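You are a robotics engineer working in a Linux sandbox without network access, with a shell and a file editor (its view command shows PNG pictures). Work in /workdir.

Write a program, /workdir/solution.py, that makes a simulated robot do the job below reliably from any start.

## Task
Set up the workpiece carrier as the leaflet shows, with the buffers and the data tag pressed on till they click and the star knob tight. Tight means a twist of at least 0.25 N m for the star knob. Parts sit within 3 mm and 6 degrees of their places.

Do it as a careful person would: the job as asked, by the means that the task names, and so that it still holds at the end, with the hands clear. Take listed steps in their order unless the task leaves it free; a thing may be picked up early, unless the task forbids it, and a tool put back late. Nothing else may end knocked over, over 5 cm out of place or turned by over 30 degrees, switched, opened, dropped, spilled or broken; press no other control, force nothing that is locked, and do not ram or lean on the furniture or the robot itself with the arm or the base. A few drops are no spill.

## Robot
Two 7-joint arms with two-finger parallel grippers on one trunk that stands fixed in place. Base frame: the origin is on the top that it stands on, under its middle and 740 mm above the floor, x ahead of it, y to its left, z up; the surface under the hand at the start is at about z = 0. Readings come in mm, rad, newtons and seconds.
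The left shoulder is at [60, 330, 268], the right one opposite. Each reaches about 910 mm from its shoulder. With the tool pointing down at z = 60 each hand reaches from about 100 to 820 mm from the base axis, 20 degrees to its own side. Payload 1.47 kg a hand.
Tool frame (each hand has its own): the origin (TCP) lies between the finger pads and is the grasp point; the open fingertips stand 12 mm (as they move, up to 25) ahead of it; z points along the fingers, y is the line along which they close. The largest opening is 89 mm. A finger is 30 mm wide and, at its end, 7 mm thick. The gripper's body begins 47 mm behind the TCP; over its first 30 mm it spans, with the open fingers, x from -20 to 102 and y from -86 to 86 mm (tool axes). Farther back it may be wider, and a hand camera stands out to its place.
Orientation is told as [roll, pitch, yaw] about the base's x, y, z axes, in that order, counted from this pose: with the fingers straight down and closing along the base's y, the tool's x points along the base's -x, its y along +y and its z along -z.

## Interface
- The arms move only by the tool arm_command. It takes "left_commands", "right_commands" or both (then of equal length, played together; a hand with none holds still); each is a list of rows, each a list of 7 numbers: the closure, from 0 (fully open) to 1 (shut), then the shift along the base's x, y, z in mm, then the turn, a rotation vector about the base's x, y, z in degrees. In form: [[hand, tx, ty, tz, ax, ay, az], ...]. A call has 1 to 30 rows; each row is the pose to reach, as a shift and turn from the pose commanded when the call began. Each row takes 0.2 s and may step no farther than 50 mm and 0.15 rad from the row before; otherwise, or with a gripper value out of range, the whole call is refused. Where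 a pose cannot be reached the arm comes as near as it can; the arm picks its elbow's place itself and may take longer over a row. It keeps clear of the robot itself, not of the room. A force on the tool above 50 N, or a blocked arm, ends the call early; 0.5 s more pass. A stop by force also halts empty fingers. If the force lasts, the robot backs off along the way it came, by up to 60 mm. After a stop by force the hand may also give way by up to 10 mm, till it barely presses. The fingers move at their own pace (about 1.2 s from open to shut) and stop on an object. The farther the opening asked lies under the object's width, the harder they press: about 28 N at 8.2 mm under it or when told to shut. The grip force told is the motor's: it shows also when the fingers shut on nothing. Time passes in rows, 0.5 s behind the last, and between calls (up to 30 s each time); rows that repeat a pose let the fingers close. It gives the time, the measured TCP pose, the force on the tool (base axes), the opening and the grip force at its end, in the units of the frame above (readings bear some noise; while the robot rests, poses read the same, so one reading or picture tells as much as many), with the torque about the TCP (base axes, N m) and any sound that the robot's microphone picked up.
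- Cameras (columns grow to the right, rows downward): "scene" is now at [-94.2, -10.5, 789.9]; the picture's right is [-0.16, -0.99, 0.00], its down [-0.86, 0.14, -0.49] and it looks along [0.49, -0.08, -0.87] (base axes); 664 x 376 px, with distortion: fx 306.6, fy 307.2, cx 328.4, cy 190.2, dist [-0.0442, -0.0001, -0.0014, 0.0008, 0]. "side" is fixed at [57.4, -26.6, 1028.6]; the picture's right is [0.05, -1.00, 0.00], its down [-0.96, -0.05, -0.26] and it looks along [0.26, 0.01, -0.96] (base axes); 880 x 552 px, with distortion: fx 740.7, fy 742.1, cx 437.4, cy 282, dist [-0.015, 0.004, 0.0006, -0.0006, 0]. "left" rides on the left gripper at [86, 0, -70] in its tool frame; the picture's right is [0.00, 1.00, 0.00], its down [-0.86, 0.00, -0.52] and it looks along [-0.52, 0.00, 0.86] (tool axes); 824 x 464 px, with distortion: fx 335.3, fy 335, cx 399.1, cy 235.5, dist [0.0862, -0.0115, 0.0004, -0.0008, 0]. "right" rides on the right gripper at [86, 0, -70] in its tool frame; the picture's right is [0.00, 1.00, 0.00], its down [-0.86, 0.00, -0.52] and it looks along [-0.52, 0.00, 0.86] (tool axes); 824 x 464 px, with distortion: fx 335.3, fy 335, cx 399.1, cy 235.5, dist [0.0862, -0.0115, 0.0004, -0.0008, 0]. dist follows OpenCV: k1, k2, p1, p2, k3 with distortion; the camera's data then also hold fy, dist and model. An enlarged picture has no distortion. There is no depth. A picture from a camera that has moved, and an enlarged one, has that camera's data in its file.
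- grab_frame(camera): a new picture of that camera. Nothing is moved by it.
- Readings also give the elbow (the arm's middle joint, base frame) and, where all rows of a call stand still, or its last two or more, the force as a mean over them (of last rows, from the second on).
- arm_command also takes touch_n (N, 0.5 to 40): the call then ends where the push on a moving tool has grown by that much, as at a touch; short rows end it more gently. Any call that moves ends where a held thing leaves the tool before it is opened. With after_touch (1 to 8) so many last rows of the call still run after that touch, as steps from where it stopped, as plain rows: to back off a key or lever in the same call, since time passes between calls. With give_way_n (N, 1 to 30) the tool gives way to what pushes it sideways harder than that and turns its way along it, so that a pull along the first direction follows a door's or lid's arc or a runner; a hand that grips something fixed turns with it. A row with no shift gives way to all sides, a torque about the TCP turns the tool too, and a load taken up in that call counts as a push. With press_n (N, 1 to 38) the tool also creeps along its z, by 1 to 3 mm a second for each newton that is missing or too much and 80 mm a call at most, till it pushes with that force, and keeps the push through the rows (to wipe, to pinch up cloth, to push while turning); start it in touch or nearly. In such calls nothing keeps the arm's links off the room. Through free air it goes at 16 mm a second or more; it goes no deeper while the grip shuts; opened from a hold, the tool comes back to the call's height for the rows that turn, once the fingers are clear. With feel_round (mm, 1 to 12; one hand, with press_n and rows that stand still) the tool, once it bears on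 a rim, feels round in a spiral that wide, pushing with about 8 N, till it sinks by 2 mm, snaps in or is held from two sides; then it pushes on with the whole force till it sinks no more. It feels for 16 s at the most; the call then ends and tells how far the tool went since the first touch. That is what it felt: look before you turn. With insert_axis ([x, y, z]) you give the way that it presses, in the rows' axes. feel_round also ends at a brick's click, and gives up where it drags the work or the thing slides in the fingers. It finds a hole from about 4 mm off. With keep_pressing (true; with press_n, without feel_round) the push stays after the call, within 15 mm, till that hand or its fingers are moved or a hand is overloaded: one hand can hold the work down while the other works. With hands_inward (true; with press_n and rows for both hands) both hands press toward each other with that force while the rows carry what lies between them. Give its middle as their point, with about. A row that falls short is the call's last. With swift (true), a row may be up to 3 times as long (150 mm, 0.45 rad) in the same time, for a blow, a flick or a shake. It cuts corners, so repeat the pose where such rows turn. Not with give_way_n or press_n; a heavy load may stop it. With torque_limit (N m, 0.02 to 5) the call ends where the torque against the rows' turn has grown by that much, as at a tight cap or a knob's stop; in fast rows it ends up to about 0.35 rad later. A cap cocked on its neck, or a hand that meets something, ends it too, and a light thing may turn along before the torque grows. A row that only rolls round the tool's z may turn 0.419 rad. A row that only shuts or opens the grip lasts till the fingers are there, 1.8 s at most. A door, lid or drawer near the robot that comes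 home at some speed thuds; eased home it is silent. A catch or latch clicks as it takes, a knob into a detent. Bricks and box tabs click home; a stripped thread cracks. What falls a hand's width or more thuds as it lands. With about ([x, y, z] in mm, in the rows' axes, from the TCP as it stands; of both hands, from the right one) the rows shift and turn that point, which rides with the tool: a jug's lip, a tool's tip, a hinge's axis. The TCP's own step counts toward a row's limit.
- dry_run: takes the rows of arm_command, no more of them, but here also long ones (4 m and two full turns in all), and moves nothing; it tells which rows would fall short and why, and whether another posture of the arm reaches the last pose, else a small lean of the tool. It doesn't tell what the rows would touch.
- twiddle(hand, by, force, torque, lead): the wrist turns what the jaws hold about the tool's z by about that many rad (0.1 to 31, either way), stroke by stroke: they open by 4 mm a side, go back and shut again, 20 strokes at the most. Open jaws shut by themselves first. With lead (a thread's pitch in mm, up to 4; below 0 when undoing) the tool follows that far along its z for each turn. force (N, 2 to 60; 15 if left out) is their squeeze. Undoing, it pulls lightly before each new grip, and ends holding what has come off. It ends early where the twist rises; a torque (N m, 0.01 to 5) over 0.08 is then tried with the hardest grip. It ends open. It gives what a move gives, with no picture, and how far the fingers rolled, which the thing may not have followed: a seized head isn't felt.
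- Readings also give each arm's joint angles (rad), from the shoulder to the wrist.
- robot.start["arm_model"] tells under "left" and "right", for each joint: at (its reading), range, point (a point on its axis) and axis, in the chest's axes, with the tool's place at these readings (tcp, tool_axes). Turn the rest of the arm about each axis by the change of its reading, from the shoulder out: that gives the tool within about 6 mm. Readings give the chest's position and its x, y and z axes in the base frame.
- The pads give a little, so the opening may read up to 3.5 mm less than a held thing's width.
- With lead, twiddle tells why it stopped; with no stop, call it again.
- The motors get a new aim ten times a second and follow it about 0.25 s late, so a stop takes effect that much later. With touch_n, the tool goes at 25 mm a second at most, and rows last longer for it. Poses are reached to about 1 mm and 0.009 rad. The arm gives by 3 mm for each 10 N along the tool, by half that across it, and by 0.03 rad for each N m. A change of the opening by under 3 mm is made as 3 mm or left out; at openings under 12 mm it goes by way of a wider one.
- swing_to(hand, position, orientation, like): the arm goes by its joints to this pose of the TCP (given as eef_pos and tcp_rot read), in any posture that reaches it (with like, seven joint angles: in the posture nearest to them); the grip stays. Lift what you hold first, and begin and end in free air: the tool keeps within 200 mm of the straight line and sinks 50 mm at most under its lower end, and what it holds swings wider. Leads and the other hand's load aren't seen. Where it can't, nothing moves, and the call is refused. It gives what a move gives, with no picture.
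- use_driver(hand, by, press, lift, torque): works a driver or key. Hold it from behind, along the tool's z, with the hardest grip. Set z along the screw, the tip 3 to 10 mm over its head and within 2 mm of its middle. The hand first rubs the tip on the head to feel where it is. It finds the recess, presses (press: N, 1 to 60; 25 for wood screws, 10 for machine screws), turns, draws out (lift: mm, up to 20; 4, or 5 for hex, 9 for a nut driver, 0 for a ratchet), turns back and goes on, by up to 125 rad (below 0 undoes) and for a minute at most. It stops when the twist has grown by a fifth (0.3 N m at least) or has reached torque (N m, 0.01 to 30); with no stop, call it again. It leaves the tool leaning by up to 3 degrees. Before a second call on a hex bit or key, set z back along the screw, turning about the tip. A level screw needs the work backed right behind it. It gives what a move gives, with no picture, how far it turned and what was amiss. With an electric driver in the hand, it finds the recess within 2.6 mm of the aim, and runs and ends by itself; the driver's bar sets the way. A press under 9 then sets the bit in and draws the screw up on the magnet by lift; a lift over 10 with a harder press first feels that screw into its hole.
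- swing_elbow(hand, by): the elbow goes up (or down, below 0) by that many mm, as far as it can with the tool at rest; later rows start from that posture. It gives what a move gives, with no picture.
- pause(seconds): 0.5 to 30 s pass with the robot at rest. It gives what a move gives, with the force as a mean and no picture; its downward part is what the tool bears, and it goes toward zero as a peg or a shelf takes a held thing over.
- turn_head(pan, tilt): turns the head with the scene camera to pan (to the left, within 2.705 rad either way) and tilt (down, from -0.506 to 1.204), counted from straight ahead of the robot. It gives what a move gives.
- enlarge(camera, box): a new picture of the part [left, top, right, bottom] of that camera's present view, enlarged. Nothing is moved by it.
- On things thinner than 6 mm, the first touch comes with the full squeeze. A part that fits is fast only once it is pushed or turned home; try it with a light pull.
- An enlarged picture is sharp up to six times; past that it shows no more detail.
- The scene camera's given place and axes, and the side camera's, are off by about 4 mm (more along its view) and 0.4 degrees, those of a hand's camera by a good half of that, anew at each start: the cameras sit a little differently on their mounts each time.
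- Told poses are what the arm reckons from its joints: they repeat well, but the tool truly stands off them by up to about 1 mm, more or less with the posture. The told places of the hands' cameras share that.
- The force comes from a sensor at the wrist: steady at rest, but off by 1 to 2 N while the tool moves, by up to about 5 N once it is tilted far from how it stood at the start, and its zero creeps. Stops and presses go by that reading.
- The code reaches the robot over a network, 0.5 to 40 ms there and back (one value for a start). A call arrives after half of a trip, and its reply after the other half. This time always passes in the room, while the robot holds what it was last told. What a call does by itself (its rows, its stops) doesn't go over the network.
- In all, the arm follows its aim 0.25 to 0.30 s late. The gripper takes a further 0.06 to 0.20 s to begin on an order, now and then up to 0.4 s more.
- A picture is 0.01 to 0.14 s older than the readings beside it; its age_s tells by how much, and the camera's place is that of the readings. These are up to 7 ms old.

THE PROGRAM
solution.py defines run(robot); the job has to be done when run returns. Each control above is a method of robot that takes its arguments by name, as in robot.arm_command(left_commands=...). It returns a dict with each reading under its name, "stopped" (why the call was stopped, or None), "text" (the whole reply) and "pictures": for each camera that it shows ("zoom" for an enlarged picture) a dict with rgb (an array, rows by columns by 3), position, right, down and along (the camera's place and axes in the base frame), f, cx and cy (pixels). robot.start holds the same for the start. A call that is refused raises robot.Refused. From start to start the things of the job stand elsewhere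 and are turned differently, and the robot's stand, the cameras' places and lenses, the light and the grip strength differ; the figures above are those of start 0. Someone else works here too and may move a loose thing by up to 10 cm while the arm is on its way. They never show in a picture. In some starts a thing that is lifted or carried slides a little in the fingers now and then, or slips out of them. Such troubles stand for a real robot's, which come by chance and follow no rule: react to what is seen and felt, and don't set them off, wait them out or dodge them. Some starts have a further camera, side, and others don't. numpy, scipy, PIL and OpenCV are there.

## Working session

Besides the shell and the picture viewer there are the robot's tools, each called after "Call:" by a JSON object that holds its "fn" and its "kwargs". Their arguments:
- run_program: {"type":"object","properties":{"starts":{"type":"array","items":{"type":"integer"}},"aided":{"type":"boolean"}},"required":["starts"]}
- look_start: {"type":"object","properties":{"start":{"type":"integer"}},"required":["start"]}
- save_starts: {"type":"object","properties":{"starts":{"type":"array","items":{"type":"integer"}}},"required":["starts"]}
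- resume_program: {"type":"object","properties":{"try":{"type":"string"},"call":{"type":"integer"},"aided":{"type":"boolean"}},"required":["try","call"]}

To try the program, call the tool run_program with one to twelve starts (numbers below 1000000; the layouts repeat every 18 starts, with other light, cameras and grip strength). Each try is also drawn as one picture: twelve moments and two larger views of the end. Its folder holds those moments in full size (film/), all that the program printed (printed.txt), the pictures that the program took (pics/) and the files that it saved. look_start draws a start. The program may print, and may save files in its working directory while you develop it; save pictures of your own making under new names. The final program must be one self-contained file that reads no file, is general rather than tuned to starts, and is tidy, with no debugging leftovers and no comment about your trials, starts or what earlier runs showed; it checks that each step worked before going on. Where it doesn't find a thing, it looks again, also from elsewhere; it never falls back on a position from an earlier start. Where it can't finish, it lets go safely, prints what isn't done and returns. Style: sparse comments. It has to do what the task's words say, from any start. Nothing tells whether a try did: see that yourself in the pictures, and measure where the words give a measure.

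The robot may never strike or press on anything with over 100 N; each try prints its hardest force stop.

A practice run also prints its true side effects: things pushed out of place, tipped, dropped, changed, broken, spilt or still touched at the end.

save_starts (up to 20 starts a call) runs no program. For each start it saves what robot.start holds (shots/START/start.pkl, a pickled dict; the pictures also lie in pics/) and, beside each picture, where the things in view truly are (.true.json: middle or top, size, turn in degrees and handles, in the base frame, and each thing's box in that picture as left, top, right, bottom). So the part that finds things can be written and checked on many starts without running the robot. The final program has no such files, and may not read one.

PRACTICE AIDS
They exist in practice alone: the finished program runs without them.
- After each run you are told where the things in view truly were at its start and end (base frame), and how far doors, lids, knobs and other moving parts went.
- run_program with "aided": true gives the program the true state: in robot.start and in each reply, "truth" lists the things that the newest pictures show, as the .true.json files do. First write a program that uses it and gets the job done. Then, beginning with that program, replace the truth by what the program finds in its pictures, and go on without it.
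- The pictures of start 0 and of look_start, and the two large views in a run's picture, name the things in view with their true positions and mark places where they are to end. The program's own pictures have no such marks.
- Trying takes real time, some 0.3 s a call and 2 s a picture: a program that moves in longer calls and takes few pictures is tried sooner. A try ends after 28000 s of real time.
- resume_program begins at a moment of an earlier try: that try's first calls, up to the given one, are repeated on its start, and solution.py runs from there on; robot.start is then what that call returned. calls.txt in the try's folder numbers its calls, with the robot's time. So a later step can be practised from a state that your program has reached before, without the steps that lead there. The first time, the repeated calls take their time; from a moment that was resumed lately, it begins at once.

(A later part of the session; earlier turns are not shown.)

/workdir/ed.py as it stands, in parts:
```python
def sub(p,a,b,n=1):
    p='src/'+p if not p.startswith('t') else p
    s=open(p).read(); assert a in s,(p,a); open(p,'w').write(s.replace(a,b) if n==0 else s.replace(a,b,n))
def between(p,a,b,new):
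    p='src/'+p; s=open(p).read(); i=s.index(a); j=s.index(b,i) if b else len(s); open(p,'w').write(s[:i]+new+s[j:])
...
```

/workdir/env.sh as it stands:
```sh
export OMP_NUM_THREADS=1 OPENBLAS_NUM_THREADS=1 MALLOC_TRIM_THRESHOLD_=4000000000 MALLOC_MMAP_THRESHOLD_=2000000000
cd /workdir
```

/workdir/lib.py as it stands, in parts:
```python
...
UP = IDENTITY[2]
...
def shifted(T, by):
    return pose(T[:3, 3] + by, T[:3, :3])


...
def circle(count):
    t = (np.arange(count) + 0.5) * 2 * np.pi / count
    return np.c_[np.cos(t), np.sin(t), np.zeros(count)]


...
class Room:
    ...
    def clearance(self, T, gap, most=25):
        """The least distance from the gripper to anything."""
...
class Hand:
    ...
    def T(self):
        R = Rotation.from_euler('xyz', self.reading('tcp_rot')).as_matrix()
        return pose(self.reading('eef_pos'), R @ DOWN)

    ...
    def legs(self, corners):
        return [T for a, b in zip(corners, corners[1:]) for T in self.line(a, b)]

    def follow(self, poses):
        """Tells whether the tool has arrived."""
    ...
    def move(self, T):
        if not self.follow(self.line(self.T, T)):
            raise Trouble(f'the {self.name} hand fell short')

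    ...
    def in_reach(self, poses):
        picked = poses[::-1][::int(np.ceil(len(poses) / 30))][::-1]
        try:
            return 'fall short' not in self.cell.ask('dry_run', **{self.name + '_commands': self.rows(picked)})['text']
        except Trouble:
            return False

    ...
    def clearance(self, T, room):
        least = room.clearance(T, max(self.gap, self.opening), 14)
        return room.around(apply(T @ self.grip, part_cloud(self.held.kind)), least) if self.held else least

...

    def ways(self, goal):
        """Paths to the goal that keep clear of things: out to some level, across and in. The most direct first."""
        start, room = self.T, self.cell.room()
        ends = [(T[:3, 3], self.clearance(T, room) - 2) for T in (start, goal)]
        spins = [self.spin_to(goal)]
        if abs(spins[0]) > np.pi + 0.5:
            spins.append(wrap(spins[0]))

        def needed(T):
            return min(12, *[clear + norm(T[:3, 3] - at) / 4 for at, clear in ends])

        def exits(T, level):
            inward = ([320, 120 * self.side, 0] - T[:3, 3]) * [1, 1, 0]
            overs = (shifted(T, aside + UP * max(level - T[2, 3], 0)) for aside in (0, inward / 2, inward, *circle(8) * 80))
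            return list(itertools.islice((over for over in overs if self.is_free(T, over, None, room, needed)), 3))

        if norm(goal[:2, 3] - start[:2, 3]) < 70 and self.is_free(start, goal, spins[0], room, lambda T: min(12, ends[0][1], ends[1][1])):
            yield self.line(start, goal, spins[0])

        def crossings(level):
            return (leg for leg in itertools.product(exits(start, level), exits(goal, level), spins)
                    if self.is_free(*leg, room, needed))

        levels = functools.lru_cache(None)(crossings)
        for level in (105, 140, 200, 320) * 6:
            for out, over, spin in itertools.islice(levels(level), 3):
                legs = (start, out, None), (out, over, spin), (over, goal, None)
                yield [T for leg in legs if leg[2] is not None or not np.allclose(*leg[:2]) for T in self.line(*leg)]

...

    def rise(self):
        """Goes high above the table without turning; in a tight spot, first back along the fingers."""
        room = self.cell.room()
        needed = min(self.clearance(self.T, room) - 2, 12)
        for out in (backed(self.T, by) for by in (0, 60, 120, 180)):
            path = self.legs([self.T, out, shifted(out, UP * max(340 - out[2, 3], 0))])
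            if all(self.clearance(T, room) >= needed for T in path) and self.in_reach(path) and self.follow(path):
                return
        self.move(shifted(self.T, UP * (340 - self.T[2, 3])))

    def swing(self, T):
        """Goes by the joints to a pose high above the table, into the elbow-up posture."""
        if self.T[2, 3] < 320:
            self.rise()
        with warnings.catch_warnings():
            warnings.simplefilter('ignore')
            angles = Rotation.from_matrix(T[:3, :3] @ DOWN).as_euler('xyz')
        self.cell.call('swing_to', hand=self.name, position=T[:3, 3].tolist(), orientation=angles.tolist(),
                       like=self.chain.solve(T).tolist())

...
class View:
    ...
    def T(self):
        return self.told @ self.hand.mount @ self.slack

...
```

```bash
cd /workdir && cat src/f_planning.py
```

```text
# ---------------------------------------------------------------- grasps

# Where the fingers may take a part: from and to which height, and its width there.
BANDS = {
    'buffer': [(0.5, 19.5, 38)], 'tag': [(0.5, 12.3, 29.8)], 'washer': [(0.4, 7.6, 31.4)], 'nest': [(0, 16, 48)],
    'bush': [(14.5, 22.5, 27.6), (1.7, 14, 17.7)], 'knob': [(16, 25, 38.5), (0, 16, 18.4)],
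    'thin pin': [(18, 30, 21.8), (30, 47, 11.8), (1.6, 18, 11.7)],
    'thick pin': [(18, 30, 21.8), (30, 47, 15.7), (1.6, 18, 11.7)],
}
# Up to which tilt a part that is let go falls on its foot, and between which tilts on its side.
TOPPLES = {'buffer': (30, 78, 102), 'tag': (35, 82, 98), 'washer': (50, 0, 0), 'nest': (12, 0, 0), 'bush': (10, 55, 108),
           'knob': (10, 45, 108), 'thin pin': (-1, 75, 105), 'thick pin': (-1, 75, 105)}
APPROACH = 55.0
NUDGES = (36, 26)


class Grip(NamedTuple):
    T: np.ndarray
    lean: int
    width: float
    cost: float


class Plan(NamedTuple):
    cost: float
    hand: Hand
    grip: Grip
    opening: float
    pick: np.ndarray
    place: np.ndarray
    station: np.ndarray


@functools.lru_cache(None)
def grips(kind):
    """The ways to hold a part, as poses of the tool in the part's frame."""
    result = []
    for low, high, width in BANDS[kind]:
        tip = fingertip(width)
        wider = [solid for solid in own_solids(kind) if kind in PROFILES and solid[1][0] > width / 2 + 3]
        fingers = np.vstack([points for points, _ in gripper_pieces(round(width))[:3]])
        choices = (((0, 180), range(-30, 40, 10), (0,)) if kind == 'nest'
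                   else ((0,), range(-170, 190, 10), (0, -5, 5, -9, 9, -12, 12)))
        for yaw, lean, offset, depth in itertools.product(*choices, (0, 1.4, 2.5, 4, 6, 8, 12)):
            if abs(offset) > 10 and not 20 <= -lean * np.sign(offset) <= 40:
                continue
            T = pose(UP * (low + high) / 2 - tool(yaw, lean) @ [offset, 0, tip - depth], tool(yaw, lean))
            x, _, z = apply(inverse(T), np.arange(low + 0.25, high, 0.5)[:, None] * UP).T
            contact = 0.5 * ramp(np.minimum(15 - np.abs(x), tip - z), 0, 3.5).sum()
            if contact > 2.7 and all(distance(apply(T, fingers), solid).min() > 1.5 for solid in wider):
                result.append(Grip(T, lean, width, 5 / min(contact, 10) + 0.05 * abs(offset) + 0.5 * (abs(offset) > 10) + 0.02 * abs(depth - 6)))
    if kind in PROFILES:
        # End to end, which only serves to fetch a lying part out of a tight spot.
        for yaw, offset, depth in itertools.product((90, -90), (0, -6, 6, -11, 11), (4, 7)):
            R = turn_y(90) @ tool(yaw)
            T = pose(UP * height(kind) / 2 - R @ [offset, 0, fingertip(height(kind)) - depth], R)
            result.append(Grip(T, 90, height(kind), 4 + 0.1 * abs(offset) + 4 / depth))
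    return result


@functools.lru_cache(None)
def spins(step):
    return np.array([pose(R=turn_z(turn)) for turn in range(0, 360, step)])


@functools.lru_cache(None)
def gripper_corners(gap):
    tips, *_, body, camera, _ = (points for points, _ in gripper_pieces(round(gap)))
    groups = [tips[tips[:, 1] > 0], tips[tips[:, 1] < 0], body, camera]
    return np.vstack([box_surface(group.min(0), group.max(0), 100) for group in groups])


def corners_clear(poses, gap, room):
    """A quick first test for many poses of the tool."""
    points = gripper_corners(gap) @ poses[:, :3, :3].transpose(0, 2, 1) + poses[:, None, :3, 3]
    return np.minimum(room.around(points[:, :16], 1), room.around(points[:, 16:], 1)) > 0.9


def tightness(T, gaps, room):
    """A cost for how close the gripper at T comes to things; it may come closer from above than from the side."""
    if any(room.clearance(T, gap, 1) < 0.9 for gap in gaps):
        return np.inf
    return 0.25 * (4.5 - min(room.clearance(shifted(T, UP * 4), gap, 4.5) for gap in gaps)) ** 2


def seating(hand, kind, grip, seat, room):
    """The cost and the tool's pose of the best way to put the part in its seat with this grip."""
    best = np.inf, None
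    if not -40 <= grip.lean <= 60 or kind == 'knob' and (grip.width < 30 or grip.lean or abs(grip.T[0, 3]) > 1):
        return best
    poses = seat @ spins(360 if kind == 'nest' else 15) @ grip.T
    options = [(hand.effort(T), T) for T in poses[corners_clear(poses, grip.width + 6, room)]]
    for effort, T in sorted(options, key=rating):
        if effort < best[0]:
            best = min(best, (effort + tightness(T, (grip.width, grip.width + 6), room), T), key=rating)
    return best[0] + (abs(grip.lean) / 25) ** 1.5, best[1]


def station(hand, bare, room):
    """A free place on the mat, with a bearing in which the tool can lean far to both sides there."""
    raised = Room([(shifted(T, UP * 20), half, is_round) for T, half, is_round in room.solids])
    free, places = ndimage.distance_transform_edt(np.pad(bare, 1))[1:-1:6, 1:-1:6] * CELL, AREA[::6, ::6]
    headroom = np.min([distance(places + UP * 180, solid) for solid in ROBOT_SOLIDS + hand.cell.backdrop()], 0)
    costs = norm(places - [340, 300 * hand.side, 0]) / 250 + ramp(headroom, 220, 80) * 3 - np.minimum(free, 80) / 30

    def roomy(place, yaw, lean):
        return all(raised.clearance(backed(pose(place + UP * 38, tool(yaw, lean)), by), 50, 7) > 6 for by in (90, 45, 0))

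    options = []
    for cost, place in sorted(zip(costs[free > 35], places[free > 35]), key=rating)[:150]:
        if len(options) > 8 and cost > sorted(option[0] for option in options)[8]:
            break
        for yaw in range(0, 360, 30):
            if roomy(place, yaw, 60) and roomy(place, yaw, -28):
                poses = [pose(place + UP * 38, tool(yaw, lean)) for lean in (60, -28)]
                cramped = sum(not roomy(place, yaw + turn, 60) for turn in (-20, 20))
                used = sum(norm(place - T[:3, 3]) < 80 and turn_z(yaw)[:, 0] @ T[:3, 0] > 0.7 for T in hand.cell.stations[:-1])
                strain = sum(hand.strain(shifted(T, -UP * 15)) for T in poses)
                options.append((cost + 0.5 * cramped + 2 * used + strain, pose(place, turn_z(yaw)), poses))
    for cost, place, poses in sorted(options, key=rating)[:20]:
        if np.isfinite(cost) and hand.route(shifted(poses[0], UP * 30), poses):
            return place
    return None


def stages_left(kind, tilt):
    """How many more times a part that is let go at this tilt has to be handled; None if it might fall either way."""
    upright, low, high = TOPPLES[kind]
    return 1 if tilt <= upright else 2 if low <= tilt <= high else 3 if tilt > 165 else None


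def setting_down(hand, thing, grip, place, room):
    """The cost and the tool's pose of the best way to set the part down with this grip, nearer to upright."""
    options = [(np.inf, None)]
    for lean in range(-25, 61, 5) if place is not None else ():
        R = tool(0, lean) @ grip.T[:3, :3].T
        tilt = angle_between(R[:, 2], UP)
        stages = stages_left(thing.kind, tilt)
        if stages is None:
            continue
        idle = len(hand.cell.stations) * (1 < stages >= (stages_left(thing.kind, thing.tilt) or 3))
        if stages == 2 and ('pin' in thing.kind or abs(R[1, 2]) > 0.5):
            R = turn_z(-np.degrees(np.arctan2(R[1, 2], R[0, 2]))) @ R
        T = place @ pose(UP * resting_heights(thing.kind, R, [0])[0], R) @ pose(-UP * height(thing.kind) / 2) @ grip.T
        drop = max(1.2 - apply(T, gripper_corners(grip.width))[:16, 2].min(), 0)
        askew = min(abs(tilt - resting) for resting in RESTING_TILTS.get(thing.kind, (0,)))
        if drop < 6:
            options.append((6 * stages + 10 * idle + drop / 2 + askew / 12 + ((lean - 10) / 35) ** 2, shifted(T, UP * drop)))
    best = options[0]
    for cost, T in sorted(options[1:], key=rating):
        if cost < best[0]:
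            cost += tightness(T, (grip.width, grip.width + 10), room) + hand.effort(T)
            best = min(best, (cost, T), key=rating)
    return best


def picks(thing, grip, room):
    """Poses of the tool that take the thing with this grip, from above and with the corners clear, and their costs."""
    step = 360 if thing.kind == 'nest' else 60 if thing.kind == 'knob' and grip.width > 30 else 15
    poses = thing.T @ spins(step) @ grip.T
    poses = poses[(poses[:, 2, 2] < -0.45) & (poses[:, 2, 0] > -0.6)]
    costs = (np.degrees(np.arccos(np.clip(-poses[:, 2, 2], -1, 1))) / 45) ** 2 + 2 * poses[:, 2, 1] ** 2
    if thing.tilt > 45:
        # A lying part rolls aside, so one finger may come down close along it.
        poses = np.vstack([poses @ pose([0, shift, 0]) for shift in (0, -3, 3)])
        costs = np.r_[costs, costs + 3, costs + 3]
    clear = corners_clear(poses, grip.width + 5, room) if len(poses) else []
    return poses[clear], costs[clear]


def picking(grip, T, room):
    """The cost of the pick and the opening to come with."""
    tight, opening = min((tightness(T, (grip.width, grip.width + extra), room) + 2.5 - extra / 4, grip.width + extra)
                         for extra in (10, 5))
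    if np.isinf(tight) or any(room.clearance(backed(T, by), opening, 3) < 2 for by in (12, 25, 40, APPROACH)):
        return np.inf, opening
    return tight, opening


def plans(cell, thing, seat):
    """Ways to take the thing to its seat, or to a better pose on the table; the best first."""
    room = cell.room(but=thing)
    stations = functools.lru_cache(None)(lambda hand: station(hand, cell.bare_mat(but=thing), room))

    def by_grip(hand, grip, poses, awkward):
        """Yields ever closer lower bounds of the cost, and a plan once its cost is known."""
        cost = grip.cost + np.clip(-hand.side * thing.centre[1] / 40, 0, 2.5)
        for T in (plan.pick for plan in cell.tried if plan.hand is hand):
            awkward = awkward + 0.6 + 1.5 * (np.abs(poses - T)[:, :3] < [0.3, 0.3, 0.3, 15]).all((1, 2))
        yield cost + awkward.min() + min(abs(grip.lean) / 25, 3.3) ** 1.5 + 2, None
        awkward = awkward + [hand.effort(T) for T in poses]
        yield cost + awkward.min() + min(abs(grip.lean) / 25, 3.3) ** 1.5 + 1, None
        (onward, place), via = seating(hand, thing.kind, grip, seat, room), None
        if onward > 7:
            yield cost + awkward.min() + 7, None
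            staging = setting_down(hand, thing, grip, stations(hand), room)
            if staging[0] < onward:
                (onward, place), via = staging, stations(hand)
        found = []
        for k in np.argsort(awkward):
            bound = cost + onward + awkward[k]
            while found and found[0][0] <= bound:
                yield heapq.heappop(found)[::2]
            yield bound, None
            tight, opening = picking(grip, poses[k], room)
            heapq.heappush(found, (bound + tight, k, Plan(bound + tight, hand, grip, opening, poses[k], place, via)))
        yield from (entry[::2] for entry in sorted(found))

    def by_hand(hand):
        count = 0
        for cost, plan in heapq.merge(*(by_grip(hand, *option) for option in options if len(option[1])), key=rating):
            if np.isinf(cost) or count == 30:
                return
            count += plan is not None
            yield cost, plan

    options = [(grip, *picks(thing, grip, room)) for grip in grips(thing.kind)]
    return (plan for _, plan in heapq.merge(*map(by_hand, cell.hands), key=rating) if plan)


def touching(thing, R, spot, toward, gap):
    """The pose in which the shut fingers, going toward the spot, have come within that gap of the thing."""
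    fingers = np.vstack([piece for piece, _ in gripper_pieces(0)[:2]]) @ R.T
    toe = fingers[fingers[:, 2] < fingers[:, 2].min() + 2].mean(0)
    places = spot - toe - np.arange(60, 0, -1.0)[:, None] * toward
    return pose(places[np.argmax(Room(thing.solids()).around(fingers + places[:, None], 4) < gap)], R)


def part_shoves(thing, room):
    """Pushes that take a part out of a tight spot: their cost, where the fingers aim and how far they go."""
    points = apply(thing.T, part_cloud(thing.kind)) + UP * 3

    def space(travel):
        return sum(room.around(thing.centre[None] + travel + UP * z, z) / z for z in (30, 130))

    for bearing, length in itertools.product(range(0, 360, 10), (50, 100)):
        way, across = turn_z(bearing).T[:2]
        rear = (points[points @ way < (points @ way).min() + 3].mean(0) - thing.centre) * [1, 1, 0]
        if (angle_between(-rear, way) <= 20 and space(way * length) > min(space(0) + 0.1, 1.9)
                and all(room.around(points + way * by) >= min(room.around(points), 0) for by in range(10, length + 30, 10))):
            for aside in np.array([0, -0.25, 0.25, -0.42, 0.42]) * min(np.ptp(points @ across), 30):
                spot = thing.centre * [1, 1, 0] + UP * 5 + aside * across
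                if room.around(spot[None] + rear - 8 * way + UP * 10) > 5:
                    yield abs(aside) / 2 - 8 * space(way * length), spot, way * length


def board_shoves(board, thing, others):
    """Pushes that slide a board a little away from a part that lies against its side."""
    half, local = np.array(PLATES[board.kind][0]) / 2, apply(inverse(board.T), thing.centre)
    side = np.argmax(np.abs(local[:2]) - half[:2])
    way, along = -np.sign(local[side]) * board.T[:3, side], board.T[:3, 1 - side]
    footprint = apply(board.T, box_surface(-half * [1, 1, 0] + UP * 5, half * [1, 1, 0] + UP * 5, 10))
    for length, offset in itertools.product(NUDGES, range(-60, 61, 15)):
        if 0 < abs(local[side]) - half[side] < 25 and Room(others).around(footprint + way * (length + 4)) > 0:
            yield abs(offset) / 20 - length / 5, board.T[:3, 3] - way * half[side] + along * offset + UP * 5, way * length


def shoves(cell, thing):
    """Ways to make room round a part with shut fingers, by pushing it or else a board; the best first."""
    leanings = [(0, 0), *itertools.product(range(0, 360, 30), (20, 35, 50))]
    boards = [board for board in cell.things if 'board' in board.kind and board.kind not in cell.nudged]
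    for pushed in [thing, *boards]:
        room, options = cell.room(but=pushed), []
        for cost, spot, travel in part_shoves(thing, room) if pushed is thing else board_shoves(pushed, thing, cell.solids(but=pushed)):
            way = unit(travel)
            for (yaw, lean), spin in itertools.product(leanings, range(0, 360, 90)):
                R = tool(np.degrees(np.arctan2(way[1], way[0])) + yaw, lean) @ turn_z(spin)
                askew = np.abs(way @ R[:, :2]).min() + abs(np.cross(UP, way) @ R[:, 2])
                options.append((cost + lean / 30 + 2 * askew, R, spot, travel))
        for _, R, spot, travel in sorted(options, key=rating)[:8000]:
            T = touching(pushed, R, spot, unit(travel), 3.5)
            poses = [backed(T, by) for by in (0, 20, APPROACH)] + [shifted(T, travel * k / 5) for k in range(1, 6)]
            if all(room.clearance(each, 0, 2) > 1 for each in poses):
                yield from ((hand, pushed, T, travel) for hand in sorted(cell.hands, key=lambda hand: hand.effort(T)) if hand.strain(T) < 3)
```

```bash
cd /workdir && cat resume.py build.sh lg.sh tr.sh ed.py; W=250 ./lg.sh 030_start129 480 600 | head -60
```

```text
"""resume.py RUN STEP [LAST]: builds a solution.py that goes on from that step's state; prints the call to resume from."""
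import sys,pickle,base64,re,subprocess,zlib
run,step=sys.argv[1],int(sys.argv[2]); last=int(sys.argv[3]) if len(sys.argv)>3 else 11
raw=open('runs/%s/state%02d.pkl'%(run,step),'rb').read(); s=pickle.loads(raw)
open('v/x_resume.py','w').write('''

PATIENCE = 6
def run(robot):
    import base64, zlib
    s = _pickle.loads(zlib.decompress(base64.b64decode(%r)))
    for k, v in s['start'].items():
        robot.start.setdefault(k, v)
    cell = Cell(robot); log_start(cell)
    cell.reply = robot.pause(seconds=0.5)
    cell.clutter, cell.bare = s['clutter'], s['bare']
    for k, T, sc, seat in s['things']:
        t = Thing(k, T, sc); t.seat = seat; cell.things.append(t)
    for h, d in zip(cell.hands, s['hands']):
        h.mount, h.mat, h.opening = d['mount'], d['mat'], d['opening']
    for number, (kind, at) in list(enumerate(STEPS))[%d:%d]:
        log('=== step', number, kind); log_step(cell, number)
        if not do_step(cell, kind, pose(at)):
            print('not done:', kind)
            break
'''%(base64.b64encode(zlib.compress(raw)).decode(),step,last+1))
subprocess.run(['./build.sh','dev','v/x_resume.py'])
t=s['reply']['time']; calls=[l.split() for l in open('runs/%s/calls.txt'%run)]
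print(t,[c for c in calls if abs(float(c[1])-t)<0.3])
#!/bin/bash
# build.sh lib -> lib.py ; build.sh dev [FILE..] -> solution.py with logging ; build.sh final -> clean solution.py
cd /workdir
cat src/[a-h]_*.py | grep -v '#DEV$' > lib.py
if [ "$1" = dev ]; then shift; cat src/[a-h]_*.py src/x_log.py "$@" > solution.py; python3 -c "import solution"; fi
if [ "$1" = final ]; then cp lib.py solution.py; python3 -c "import solution"; fi
#!/bin/bash
# lg.sh RUN [FROM_STEP] [TO_STEP]: compact log
awk -v a="${2:-0}" -v b="${3:-99}" '/=== step/{s=$4} s>=a && s<=b' runs/$1/log.txt | sed -E 's/ +/ /g; s/\[ /[/g; s/ \]/]/g; s/stopped in row [0-9]+ \((left|right) hand\): //; s/; the commanded pose.*(got|one)//; s/the force on the tool changed by as much as was asked/TOUCH/' | cut -c1-${W:-220}
#!/bin/bash
awk -v a=$2 -v b=$3 '$1>=a && $1<=b' runs/$1/trace.txt | sed -E 's/ +/ /g; s/\[ /[/g; s/ \]/]/g; s/; the commanded pose[^\/]*//; s/stops so far: [0-9]+, the hardest at [0-9]+ N//; s/the force on the tool changed by as much as was asked/TOUCH/; s/arm_com //' | cut -c1-${W:-330}
def sub(p,a,b,n=1):
    p='src/'+p if not p.startswith('t') else p
    s=open(p).read(); assert a in s,(p,a); open(p,'w').write(s.replace(a,b) if n==0 else s.replace(a,b,n))
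def between(p,a,b,new):
    p='src/'+p; s=open(p).read(); i=s.index(a); j=s.index(b,i) if b else len(s); open(p,'w').write(s[:i]+new+s[j:])
A,B,C,D,E,F,G,H='a_geometry.py b_things.py c_motion.py d_vision.py e_finding.py f_planning.py g_cell.py h_job.py'.split()
```

```bash
cd /workdir && W=250 ./lg.sh 030_start129 8 8 | tail -30; ./tr.sh 030_start129 520 560 | tail -30; sed -n 1,200p src/b_things.py | grep -n "KEEP_OFF\|ROBOT_SOLIDS" -A4 | head -40
```

```text
 475.8 === step 8 thick pin
 491.2 elbow right [-204. -203. 215.] [66. -290. 563.] [-43. -269. 541.]
 492.0 inspect thick pin [153.26 -285.71 11.45] [62, 63] [('thick pin', 91, 79), ('thick pin', 91, 79), ('thick pin', 90, 14), ('thick pin', 92, 8)] [152.61 -285.78 10.73]
 519.7 elbow right [-51. -261. 535.] [67. -280. 561.] [18. -273. 557.]
 528.8 unflip right [-0.51 -0.68 -0.01 2.31 -0.01 1.52 0.01]
 528.8 shove left board B [153.02 -234.55 32.72] [-0.34 0.03 -0.94] [35.88 -2.91 -0.]
 545.3 shoved [35.48 -2.25 0.68] None [-2.6 0.2 2.2]
 549.6 TROUBLE the left hand fell short
 553.0 TROUBLE the left hand fell short
 556.3 TROUBLE the left hand fell short
 559.6 TROUBLE the left hand fell short
 562.9 TROUBLE the left hand fell short
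 566.1 TROUBLE the left hand fell short
 569.7 TROUBLE the left hand fell short
 573.1 TROUBLE the left hand fell short
 576.7 TROUBLE the left hand fell short
 580.2 TROUBLE the left hand fell short
 524.0 r 15 {} [300. -470.6 340.6] F [-0.1 0.7 -0.7] gap 18.1 q [2.1 0.7 -2.8 2.3 0.2 1.6 -0.3] 
 528.8 swing_t r 0 {} [299.8 -469.9 339.8] F [0.3 0.6 -0.7] gap 18.1 q [-0.5 -0.7 -0. 2.3 -0. 1.5 0.] 
 533.7 l 21 {} [263. 112. 180.9] F [0. 0.4 0.1] gap 0.0 q [0.8 -0.4 -0.1 2.5 0.1 1.2 -1.3] 
 537.2 l 15 {} [172.4 -236.3 84.4] F [-0.1 0.3 0.1] gap 0.0 q [1.2 0.6 0.1 1.6 0.3 1.1 -2.1] 
 538.0 l 1 {} [172.2 -236.3 84.4] F [-0.1 0.1 0.2] gap 0.0 q [1.2 0.6 0.1 1.6 0.3 1.1 -2.1] 
 542.4 l 19 {'touch_n': 5} [152.9 -234.1 32.3] F [-0.1 0. 0.4] gap 0.0 q [1.2 0.7 0.1 1.7 0.3 0.9 -2.1] 
 545.3 l 12 {'touch_n': 25} [188.5 -236.8 33.4] F [-2.6 0.2 2.2] gap 0.0 q [1.2 0.7 0.1 1.6 0.3 1. -2.2] 
 546.2 l 1 {} [185.9 -236.7 32.4] F [0. 0. 0.5] gap 0.0 q [1.2 0.7 0.1 1.6 0.3 1. -2.2] 
 547.0 l 1 {} [185.7 -236.8 32.5] F [-0.2 0.1 0.2] gap 0.0 q [1.2 0.7 0.1 1.6 0.3 1. -2.2] 
 548.1 l 3 {} [204.7 -238.4 84.9] F [-0.1 0. 0.3] gap 0.0 q [1.1 0.7 0.1 1.5 0.3 1.1 -2.2] 
 549.6 l 7 {} [205.2 -237.9 102.1] F [-0.5 -0.1 0.4] gap 0.0 q [1.1 0.6 0.1 1.5 0.3 1.2 -2.1] left hand out of reach, approached as far as the arm can: row 1 (row 1: the arm would meet the other arm; short by 18.0 mm and 0.0 rad)
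 550.8 l 1 {} [205.2 -238.1 102.8] F [-0.2 0. 0.3] gap 9.9 q [1.1 0.6 0.1 1.5 0.3 1.2 -2.1] 
 551.5 l 3 {} [205.2 -238.3 103.7] F [-0.3 0. 0.4] gap 9.9 q [1.1 0.6 0.1 1.5 0.3 1.2 -2.1] left hand out of reach, approached as far as the arm can: row 1 (row 1: the arm would meet the other arm; short by 17.0 mm and 0.0 rad)
 553.0 l 6 {} [205.1 -238.3 103.6] F [-0.3 0. 0.2] gap 9.9 q [1.1 0.6 0.1 1.5 0.3 1.2 -2.1] left hand out of reach, approached as far as the arm can: row 1 (row 1: the arm would meet the other arm; short by 39.0 mm and 0.0 rad)
 554.1 l 1 {} [205.1 -238.3 103.6] F [-0.3 0.1 0.2] gap 20.0 q [1.1 0.6 0.1 1.5 0.3 1.2 -2.1] 
 554.9 l 3 {} [205.1 -238.3 103.6] F [-0.3 0.2 0.2] gap 20.0 q [1.1 0.6 0.1 1.5 0.3 1.2 -2.1] left hand out of reach, approached as far as the arm can: row 1 (row 1: the arm would meet the other arm; short by 18.0 mm and 0.0 rad)
 556.3 l 6 {} [205.1 -238.3 103.6] F [-0.4 0.1 0.4] gap 20.0 q [1.1 0.6 0.1 1.5 0.3 1.2 -2.1] left hand out of reach, approached as far as the arm can: row 1 (row 1: the arm would meet the other arm; short by 39.0 mm and 0.0 rad)
 557.3 l 1 {} [205.1 -238.3 103.6] F [-0.3 0.1 0.4] gap 30.0 q [1.1 0.6 0.1 1.5 0.3 1.2 -2.1] 
 558.0 l 3 {} [205.1 -238.3 103.6] F [-0.3 0. 0.4] gap 30.0 q [1.1 0.6 0.1 1.5 0.3 1.2 -2.1] left hand out of reach, approached as far as the arm can: row 1 (row 1: the arm would meet the other arm; short by 18.0 mm and 0.0 rad)
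 559.6 l 6 {} [205.2 -238.3 103.6] F [-0.3 0.1 0.4] gap 30.0 q [1.1 0.6 0.1 1.5 0.3 1.2 -2.1] left hand out of reach, approached as far as the arm can: row 1 (row 1: the arm would meet the other arm; short by 39.0 mm and 0.0 rad)
74:ROBOT_SOLIDS = [cylinder(0, 0, 62, 0, 130), cylinder(-20, 0, 40, 0, 800)] + [
75-    cylinder(60, y, *shape) for y in (-330, 330) for shape in ((64, 0, 12), (50, 0, 190), (75, 190, 330))]
76-# The robot lets no hand come closer to the arms' columns than this.
77:KEEP_OFF = [cylinder(60, y, radius, low, 330) for y in (-330, 330) for radius, low in ((72, 0), (77, 40))]
78-
79-
80-class Thing:
81-    def __init__(self, kind, T, score=0.0):
```

```bash
cd /workdir && . ./env.sh && python3 - <<'E'
from ed import *
sub(C,'''    def ways(self, goal):''','''    def sidesteps(self, T):
        inward = ([320, 120 * self.side, 0] - T[:3, 3]) * [1, 1, 0]
        return [inward / 2, inward, *circle(8) * 80]

    def ways(self, goal):''')
sub(C,'''            inward = ([320, 120 * self.side, 0] - T[:3, 3]) * [1, 1, 0]
            overs = (shifted(T, aside + UP * max(level - T[2, 3], 0)) for aside in (0, inward / 2, inward, *circle(8) * 80))
''','''            overs = (shifted(T, aside + UP * max(level - T[2, 3], 0)) for aside in (0, *self.sidesteps(T)))
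''')
between(C,'    def rise(self):','    def swing(self, T):','''    def rise(self):
        """Goes high above the table without turning; from a tight spot, first back along the fingers or aside."""
        room = self.cell.room()
        needed = min(self.clearance(self.T, room) - 2, 12)
        backs = [-by * self.T[:3, 2] for by in (0, 60, 120, 180)]
        for step in backs + [aside + UP * lift for lift in (0, 40) for aside in self.sidesteps(self.T)]:
            out = shifted(self.T, step)
            path = self.legs([self.T, out, shifted(out, UP * max(340 - out[2, 3], 0))])
            if all(self.clearance(T, room) >= needed for T in path) and self.in_reach(path) and self.follow(path):
                return
        self.move(shifted(self.T, UP * (340 - self.T[2, 3])))

''')
E
python3 resume.py 030_start129 8 8
```

```text
475.8 [['305', '475.8', 's', 'arm_command'], ['306', '475.8', 's', 'enlarge']]
```

Call:
{"fn": "resume_program", "kwargs": {"try": "030_start129", "call": 306}}

```text
start 129: the program ran to its end; ended at 669 s after 79 calls; force stops 0; side effects: none; picture: runs/031_start129/film.png
truly, at the start (base frame, mm): carrier plate middle [259.0, 15.0, 39.0], turned -97.0 degrees; brass bush middle [107.0, -197.0, 12.0], turned -19.0 degrees; thin locating pin middle [265.0, -123.0, 27.0], turned 160.0 degrees; brass bush middle [269.0, -318.0, 22.0], turned -95.0 degrees; thick locating pin middle [153.0, -286.0, 11.0], turned -16.0 degrees; nest plate middle [343.0, -264.0, 38.0], turned -95.0 degrees; thick washer middle [233.0, 297.0, 16.0], turned -7.0 degrees; corner buffer middle [373.0, 349.0, 22.0], turned 16.0 degrees; corner buffer middle [393.0, 227.0, 22.0], turned 157.0 degrees; corner buffer middle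 [306.0, 308.0, 22.0], turned 84.0 degrees; corner buffer middle [296.0, 218.0, 22.0], turned 84.0 degrees; star knob middle [250.0, 361.0, 26.0], turned -16.0 degrees; data tag middle [307.0, 168.0, 19.0], turned -170.0 degrees; leaflet middle [535.0, 20.0, 133.0], turned -90.0 degrees; blue t-shirt middle [471.0, 576.0, 46.0], its own corners (two of the hem, then the upper outer ends) [[373.0, 619.0, 2.0], [405.0, 601.0, 1.0], [374.0, 536.0, 31.0], [375.0, 551.0, 4.0]], the middle of its top edge [530.0, 555.0, 79.0], 13% lying open; buffer board middle [301.0, 263.0, 9.0], turned -96.0 degrees
truly, at the end (base frame, mm): carrier plate middle [259.0, 15.0, 39.0], turned -97.0 degrees; brass bush middle [255.0, -21.0, 18.0], turned 5.0 degrees; thin locating pin middle [263.0, 51.0, 37.0], turned 176.0 degrees; brass bush middle [263.0, 51.0, 18.0], turned -33.0 degrees; thick locating pin middle [256.0, -21.0, 37.0], turned 21.0 degrees; nest plate middle [376.0, -270.0, 38.0], turned -96.0 degrees; thick washer middle [233.0, 297.0, 16.0], turned -7.0 degrees; corner buffer middle [186.0, -61.0, 30.0], turned -67.0 degrees; corner buffer middle [332.0, 91.0, 30.0], turned 91.0 degrees; corner buffer middle [205.0, 106.0, 30.0], turned 51.0 degrees; corner buffer middle [313.0, -76.0, 30.0], turned 42.0 degrees; star knob middle [250.0, 361.0, 26.0], turned -16.0 degrees; data tag middle [202.0, 21.0, 27.0], turned 170.0 degrees; pin board middle [311.0, -264.0, 15.0], turned -96.0 degrees; leaflet middle [535.0, 20.0, 133.0], turned -90.0 degrees; buffer board middle [301.0, 263.0, 9.0], turned -96.0 degrees
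```

```bash
cd /workdir && W=250 ./lg.sh 031_start129 8 8 | tail -30; ./tr.sh 031_start129 540 575 | tail -20; cat runs/031_start129/printed.txt
```

```text
 476.9 === step 8 thick pin
 491.5 inspect thick pin [153.26 -285.71 11.45] [1, 2] [('thick pin', 90, 80), ('thick pin', 90, 79), ('thick pin', 102, 16), ('thick pin', 92, 12)] [152.75 -285.83 10.53]
 522.9 elbow right [-121. -195. 463.] [81. -270. 559.] [39. -255. 555.]
 528.9 elbow right [132. -619. 270.] [-64. -257. 529.] [-102. -349. 517.]
 528.9 shove left board B [153.02 -234.55 32.72] [-0.34 0.03 -0.94] [35.88 -2.91 -0.]
 545.4 shoved [37.48 -2.65 0.18] None [-2.1 0.4 2.]
 563.4 elbow left [104. 487. 517.] [-18. 393. 548.] [29. 440. 543.]
 571.6 elbow right [-102. -350. 517.] [-65. -258. 528.] [-92. -315. 524.]
 620.5 elbow right [-127. -464. 457.] [-28. -277. 547.] [-53. -310. 543.]
 629.4 inspect thick pin [152.55 -285.89 10.33] [7, 8] [('thick pin', 90, 106), ('thick pin', 90, 105), ('thick pin', 90, 27), ('thick pin', 89, 6)] [152.71 -285.69 11.14]
 634.3 elbow right [-132. -191. 448.] [81. -270. 559.] [30. -253. 554.]
 639.4 elbow right [-111. -409. 499.] [-64. -257. 529.] [-94. -323. 522.]
 639.4 plan left 10.77 b -40 w 15.7 10 final [-0.2 -0.74 -0.64] [271. -33. 66.] [-0.52 0.38 -0.77]
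 646.0 pregrasp 9 0.82 214 [0.64 -1.23 -0.62]
 650.4 down [0.34 0.04 0.26] False [153.17 -285.78 11.91] 92
 651.6 shut 15.5 15.7 [0.5 -1.1 0.4]
 661.0 in hand 0.77 [0.77 0.71 0.51 0.5 0.34 0.71 0.19] [-2.01 0.56 1.09] 0.1
 661.0 carrier 10 0.82 364 [-0.4 -0.16 0.87] -0.0
 666.6 lower 6 [0.06 0.15 -0.68] False
 669.3 carrier 11 0.75 291 [-0.21 0.3 0.81] -0.06
 669.3 seat thick pin 0.73 [-0.04 -0.03 -0.84] 0.2
 542.4 l 19 {'touch_n': 5} [153.6 -234.2 32.9] F [-0.1 0.1 0.5] gap 0.0 q [1.2 0.7 0.1 1.7 0.3 1. -2.1] 
 545.4 l 12 {'touch_n': 25} [190.5 -237.2 32.9] F [-2.1 0.4 2.] gap 0.0 q [1.2 0.7 0.1 1.6 0.3 1. -2.2] 
 546.1 l 1 {} [186.7 -236.9 32.4] F [-0.1 0. 0.2] gap 0.0 q [1.2 0.7 0.1 1.6 0.3 1. -2.2] 
 546.9 l 1 {} [186.6 -237.1 32.7] F [-0.3 0.1 0.3] gap 0.0 q [1.2 0.7 0.1 1.6 0.3 1. -2.2] 
 548.0 l 3 {} [205.7 -238.1 83.9] F [-0.5 0.5 -0.1] gap 0.0 q [1.1 0.7 0.1 1.5 0.3 1.1 -2.2] 
 552.9 l 21 {} [294.9 126. 295.4] F [0.2 0.4 0.2] gap 0.0 q [0.9 -0.7 -0.1 2.4 -0.2 1.3 -0.1] 
 555.2 l 9 {} [334.7 289.7 379.4] F [0.3 0.1 0.3] gap 0.0 q [0.5 -1. -0.2 2.4 -0.3 1.4 0.4] 
 560.2 l 21 {} [275.6 173.5 388.3] F [-0.1 0.1 0.3] gap 0.0 q [1.4 -0.7 -0.4 2.1 -0.2 1.8 -1.4] 
 562.2 l 7 {} [254.1 135.3 388.9] F [-0.1 0.2 0.3] gap 0.0 q [1.7 -0.7 -0.6 2. -0.2 1.8 -2.] 
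 563.4 swing_e l 0 {'by': 30.81630880645639} [254.5 135.1 389.2] F [0.1 0.3 0.4] gap 0.0 q [1.2 -0.6 -0.3 2. -0. 1.8 -2.3] 
 568.4 l 21 {} [287.6 378. 353.8] F [0.2 0.2 0.5] gap 0.0 q [0.2 -0.8 -0.2 2.3 -0.1 1.7 -0.5] 
 570.6 l 8 {} [299.6 469.4 339.7] F [0.1 -0.1 0.4] gap 0.0 q [-0.2 -0.7 -0.2 2.3 -0.1 1.5 0.2] 
 571.6 swing_e r 0 {'by': 11.452489515189086} [299.9 -469.7 340.] F [0.1 0.9 -0.6] gap 18.1 q [-0.2 -0.7 -0.2 2.3 -0.2 1.5 0.2] 
 573.7 r 7 {} [334.5 -289.4 380.1] F [0.1 0.6 0.1] gap 18.1 q [0.1 -1. 0.1 2.4 0. 1.3 0.1] 
```

```bash
cd /workdir && for s in 130 134 142 128; do echo "## $s"; W=200 ./lg.sh 030_start$s | grep -B6 -A1 TROUBLE | cut -c1-200 | head -60; done
```

```text
## 130
 433.0 set down [0.12 -0.04 -0.25] True [-0.9 -0.2 1.]
 440.6 inspect bush [451.79 -524.02 11.24] [51, 52] [('bush', 0, 131), ('bush', 0, 131), ('bush', 2, 128), ('bush', 3, 123)] [452.15 -523.27 10.89]
 440.6 plan right 2.86 b 0 w 27.6 10 final [-0. -0. -1.] [278. 51. 47.] [0. 0. -1.]
 444.7 pregrasp 53 0.84 234 [-0.39 0.29 0.58]
 449.0 down [0.24 0.16 0.] False [451.74 -523.44 11.32] 0
 450.1 shut 18.5 27.6 [0.3 -0.2 0.2]
 450.1 TROUBLE the bush is not between the fingers
 487.4 things leaflet 473,-59,132 t0 s0; nest 383,-234,38 t0 s93; carrier 274,15,10 t0 s87; board B 318,-234,11 t0 s94; board A 318,270,5 t0 s63; knob 237,206,26 t2 s76; bush 235,-387,11 t178 s97; bus
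--
 630.5 lower 6 [0.2 0.21 0.4] False
 633.0 carrier 68 0.81 347 [0.16 0.1 0.67] -0.01
 633.0 seat bush 0.85 [0.19 0.13 -0.23] 0.1
 633.0 === step 6 bush
 639.7 elbow right [-79. -513. 457.] [-20. -294. 552.] [-52. -372. 541.]
 641.8 inspect bush [451.74 -523.44 11.32] [69, 70] [('bush', 67, -128), ('bush', 66, -131), ('tag', 64, -131), ('tag', 122, -133)] [436.23 -534.95 12.24]
 641.8 TROUBLE the bush is not where it was seen
 649.4 elbow right [-111. -461. 473.] [-65. -257. 528.] [-109. -380. 508.]
## 134
 143.8 seat buffer 0.85 [-0.06 0.11 0.36] 0.1
 143.8 === step 1 buffer
 148.6 inspect buffer [371.64 197.38 22.09] [16, 17] [('buffer', 0, 177), ('buffer', 0, 176), ('buffer', 180, 151), ('buffer', 180, 150)] [371.51 197.17 22.49]
 148.6 plan left 1.68 b 0 w 38 10 final [-0. 0. -1.] [352. -90. 48.] [0. 0. -1.]
 153.3 pregrasp 18 0.91 291 [-0.59 0.64 0.41]
 157.4 down [-0.77 0.61 -13.7] True [371.43 197.21 22.62] 0
 157.4 TROUBLE the fingers met something beside the buffer
 192.2 things leaflet 526,-20,132 t0 s0; nest 449,-237,37 t0 s90; carrier 351,16,9 t0 s83; board B 384,-236,11 t0 s85; board A 368,269,5 t0 s58; knob 188,177,14 t178 s138; tag 340,354,20 t5 s119; bush
## 142
 339.4 === step 5 bush
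 348.5 inspect bush [394.34 -293.72 11.73] [44, 45] [('bush', 1, 130), ('bush', 1, 129), ('bush', 1, 129), ('bush', 1, 128)] [394.39 -293.23 12.32]
 348.5 plan right 2.99 b 0 w 27.6 10 final [-0. 0. -1.] [229. 58. 47.] [0. 0. -1.]
 354.0 pregrasp 46 0.86 237 [-0.26 -0.06 0.62]
 358.1 down [0.16 0.06 0.38] False [394.48 -293.23 12.4] 0
 359.5 shut 28.0 27.6 [-0.4 0.4 0.2]
 363.0 TROUBLE right hand the held thing left the tool
 398.5 things leaflet 423,122,132 t0 s0; nest 335,-235,40 t0 s90; carrier 222,12,10 t0 s88; board B 270,-232,11 t0 s94; board A 270,269,5 t0 s61; knob 200,182,31 t3 s63; bush 434,-144,11 t177 s59; bus
 433.1 inspect bush [434.28 -144.12 11.21] [51, 52] [('bush', 180, 128), ('bush', 180, 128), ('bush', 178, 116), ('bush', 172, 82)] [433.7 -145.14 12.06]
 433.1 plan right 19.66 b 160 w 17.7 10 [-0.29 0.18 -0.94] [392. -545. 32.] [0.41 0.71 -0.57]
 462.3 pregrasp 53 0.71 275 [0.17 0.22 0.95]
 466.4 down [-3.48 0.97 -11.33] True [433.71 -145.01 12.25] 180
 466.4 TROUBLE the fingers met something beside the bush
 472.8 elbow right [-102. -346. 518.] [-64. -258. 529.] [-91. -314. 524.]
--
 643.7 lower 6 [-0.12 0.29 0.26] False
 646.0 carrier 68 0.82 364 [0.23 -0.03 0.44] 0.01
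 646.0 seat bush 0.83 [0.01 0.09 -0.22] 0.0
 646.0 === step 6 bush
 657.3 elbow left [-107. 255. 503.] [-97. 359. 519.] [-105. 302. 515.]
 659.7 inspect bush [212.14 271.55 22.77] [69, 70] [('tag', 175, -10), ('tag', 175, -11), ('bush', 10, -36), ('tag', 162, -38)] [209.77 268.76 15.54]
 659.7 TROUBLE the bush is not where it was seen
 668.0 elbow left [-97. 323. 521.] [13. 401. 553.] [-30. 374. 549.]
--
 737.1 elbow right [-61. -232. 522.] [-8. -365. 556.] [-31. -313. 551.]
 740.9 inspect bush [448.06 -166.55 13.12] [75, 76] [('bush', 70, 92), ('bush', 69, 90), ('bush', 69, 90), ('bush', 176, 4)] [447.7 -165.91 12.96]
 740.9 plan right 11.54 b 50 w 27.6 10 [-0.31 0.26 -0.91] [395. -539. 30.] [0.35 0.61 -0.71]
 763.4 pregrasp 77 0.83 220 [0.51 -1.01 0.86]
 768.4 down [0.31 -0.18 0.16] False [447.86 -166.66 12.26] 69
 769.8 shut 28.0 27.6 [-0.6 -0.1 0.3]
 773.3 TROUBLE right hand the held thing left the tool
 808.8 things leaflet 423,122,132 t0 s0; nest 335,-232,37 t0 s89; carrier 222,16,10 t0 s86; board B 270,-232,11 t0 s94; board A 270,269,5 t0 s61; knob 200,182,29 t3 s62; bush 522,-186,13 t89 s79; thic
--
1112.9 === step 11 knob
1119.6 inspect knob [200.79 182.8 29.45] [113, 114] [('knob', 1, 76), ('knob', 1, 76), ('knob', 0, 76), ('knob', 21, 35)] [199.78 182.98 27.61]
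1119.6 plan left 3.86 b 0 w 38.5 10 final [-0. 0. -1.] [223. 14. 104.] [0. 0. -1.]
1124.1 pregrasp 115 0.9 140 [-0.69 0.25 -0.94]
1128.3 down [-0.22 0.34 -0.14] False [199.58 183.24 27.44] 0
1129.5 shut 29.6 38.5 [0.2 -0.9 -0.7]
1129.5 TROUBLE the knob is not between the fingers
1146.9 elbow left [-108. 381. 508.] [-64. 257. 529.] [-88. 309. 525.]
## 128
 167.2 in hand 0.85 [0.85 0.77 0.77 0.77 0.77 0.77 0.42] [-1.03 0.73 2.09] 0.2
 167.2 carrier 19 0.72 323 [-0.4 0. -0.13] 0.11
 170.6 lower 6 [-0.17 0.17 11.27] True
 172.7 lower 15 [1.63 -2.13 6.67] False
 175.4 carrier 20 0.78 345 [-0.09 0.15 0.01] -0.09
 175.4 seat buffer 0.41 [-0.04 0.03 2.99] 0.0
 175.4 TROUBLE the buffer is not in its seat
 210.7 things leaflet 479,-38,132 t0 s0; nest 384,-284,38 t0 s91; carrier 339,-17,10 t0 s77; board B 319,-284,12 t0 s91; board A 334,250,5 t0 s55; knob 260,174,26 t0 s95; tag 283,317,20 t11 s84; bush 
```

```bash
cd /workdir && awk '$2>=546 && $2<=552' runs/030_start129/calls.txt; ./tr.sh 031_start129 520 535
```

```text
334 546.2 s arm_command
335 547.0 s arm_command
336 548.1 s arm_command
337 548.2 s dry_run
338 548.3 s dry_run
339 548.3 s dry_run
340 548.5 s dry_run
341 548.5 s dry_run
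342 548.6 s dry_run
343 548.7 s dry_run
344 548.7 s dry_run
345 548.8 s dry_run
346 548.8 s dry_run
347 548.8 s dry_run
348 549.6 s arm_command
349 550.8 s arm_command
350 551.5 s arm_command
351 551.6 s dry_run
352 551.7 s dry_run
353 551.8 s dry_run
354 551.8 s dry_run
355 551.9 s dry_run
356 552.0 s dry_run
357 552.0 s dry_run
 522.9 swing_e r 0 {'by': 96.31915370609363} [190.1 -153.8 138.9] F [0.3 0.7 -0.2] gap 18.1 q [2.6 0.2 -1.3 2.4 -0.2 1.6 2.8] 
 526.6 r 15 {} [299.6 -469.9 339.7] F [0.1 0.8 -0.6] gap 18.1 q [1.7 -1.7 -0.4 2.1 -0.9 2.6 1.5] 
 528.9 swing_e r 0 {'by': 258.4737021547064} [300.2 -469.3 339.9] F [0.1 0.6 -0.7] gap 18.1 q [0. -0.7 -0.3 2.3 -0.2 1.6 0.3] 
 533.8 l 21 {} [263.1 112.5 180.3] F [-0.2 0.3 0.2] gap 0.0 q [0.8 -0.4 -0.1 2.5 0.1 1.2 -1.3] 
```

Call:
{"fn": "resume_program", "kwargs": {"try": "030_start129", "call": 336}}

```text
start 129: the program ran to its end; ended at 739 s after 88 calls; force stops 0; side effects: none; picture: runs/032_start129/film.png
truly, at the start (base frame, mm): carrier plate middle [259.0, 15.0, 39.0], turned -97.0 degrees; brass bush middle [107.0, -197.0, 12.0], turned -19.0 degrees; thin locating pin middle [265.0, -123.0, 27.0], turned 160.0 degrees; brass bush middle [269.0, -318.0, 22.0], turned -95.0 degrees; thick locating pin middle [153.0, -286.0, 11.0], turned -16.0 degrees; nest plate middle [343.0, -264.0, 38.0], turned -95.0 degrees; thick washer middle [233.0, 297.0, 16.0], turned -7.0 degrees; corner buffer middle [373.0, 349.0, 22.0], turned 16.0 degrees; corner buffer middle [393.0, 227.0, 22.0], turned 157.0 degrees; corner buffer middle [306.0, 308.0, 22.0], turned 84.0 degrees; corner buffer middle [296.0, 218.0, 22.0], turned 84.0 degrees; star knob middle [250.0, 361.0, 26.0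], turned -16.0 degrees; data tag middle [307.0, 168.0, 19.0], turned -170.0 degrees; leaflet middle [535.0, 20.0, 133.0], turned -90.0 degrees; blue t-shirt middle [471.0, 576.0, 46.0], its own corners (two of the hem, then the upper outer ends) [[373.0, 619.0, 2.0], [405.0, 601.0, 1.0], [374.0, 536.0, 31.0], [375.0, 551.0, 4.0]], the middle of its top edge [530.0, 555.0, 79.0], 13% lying open; buffer board middle [301.0, 263.0, 9.0], turned -96.0 degrees
truly, at the end (base frame, mm): carrier plate middle [259.0, 15.0, 39.0], turned -97.0 degrees; brass bush middle [255.0, -21.0, 18.0], turned 4.0 degrees; thin locating pin middle [263.0, 51.0, 37.0], turned 176.0 degrees; brass bush middle [263.0, 51.0, 18.0], turned -33.0 degrees; thick locating pin middle [255.0, -22.0, 37.0], turned 19.0 degrees; nest plate middle [373.0, -270.0, 38.0], turned -96.0 degrees; thick washer middle [233.0, 297.0, 16.0], turned -7.0 degrees; corner buffer middle [186.0, -61.0, 30.0], turned -67.0 degrees; corner buffer middle [332.0, 91.0, 30.0], turned 91.0 degrees; corner buffer middle [205.0, 106.0, 30.0], turned 51.0 degrees; corner buffer middle [313.0, -76.0, 30.0], turned 42.0 degrees; star knob middle [250.0, 361.0, 26.0], turned -16.0 degrees; data tag middle [202.0, 21.0, 27.0], turned 170.0 degrees; pin board middle [309.0, -263.0, 15.0], turned -96.0 degrees; leaflet middle [535.0, 20.0, 133.0], turned -90.0 degrees; buffer board middle [301.0, 263.0, 9.0], turned -96.0 degrees
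```

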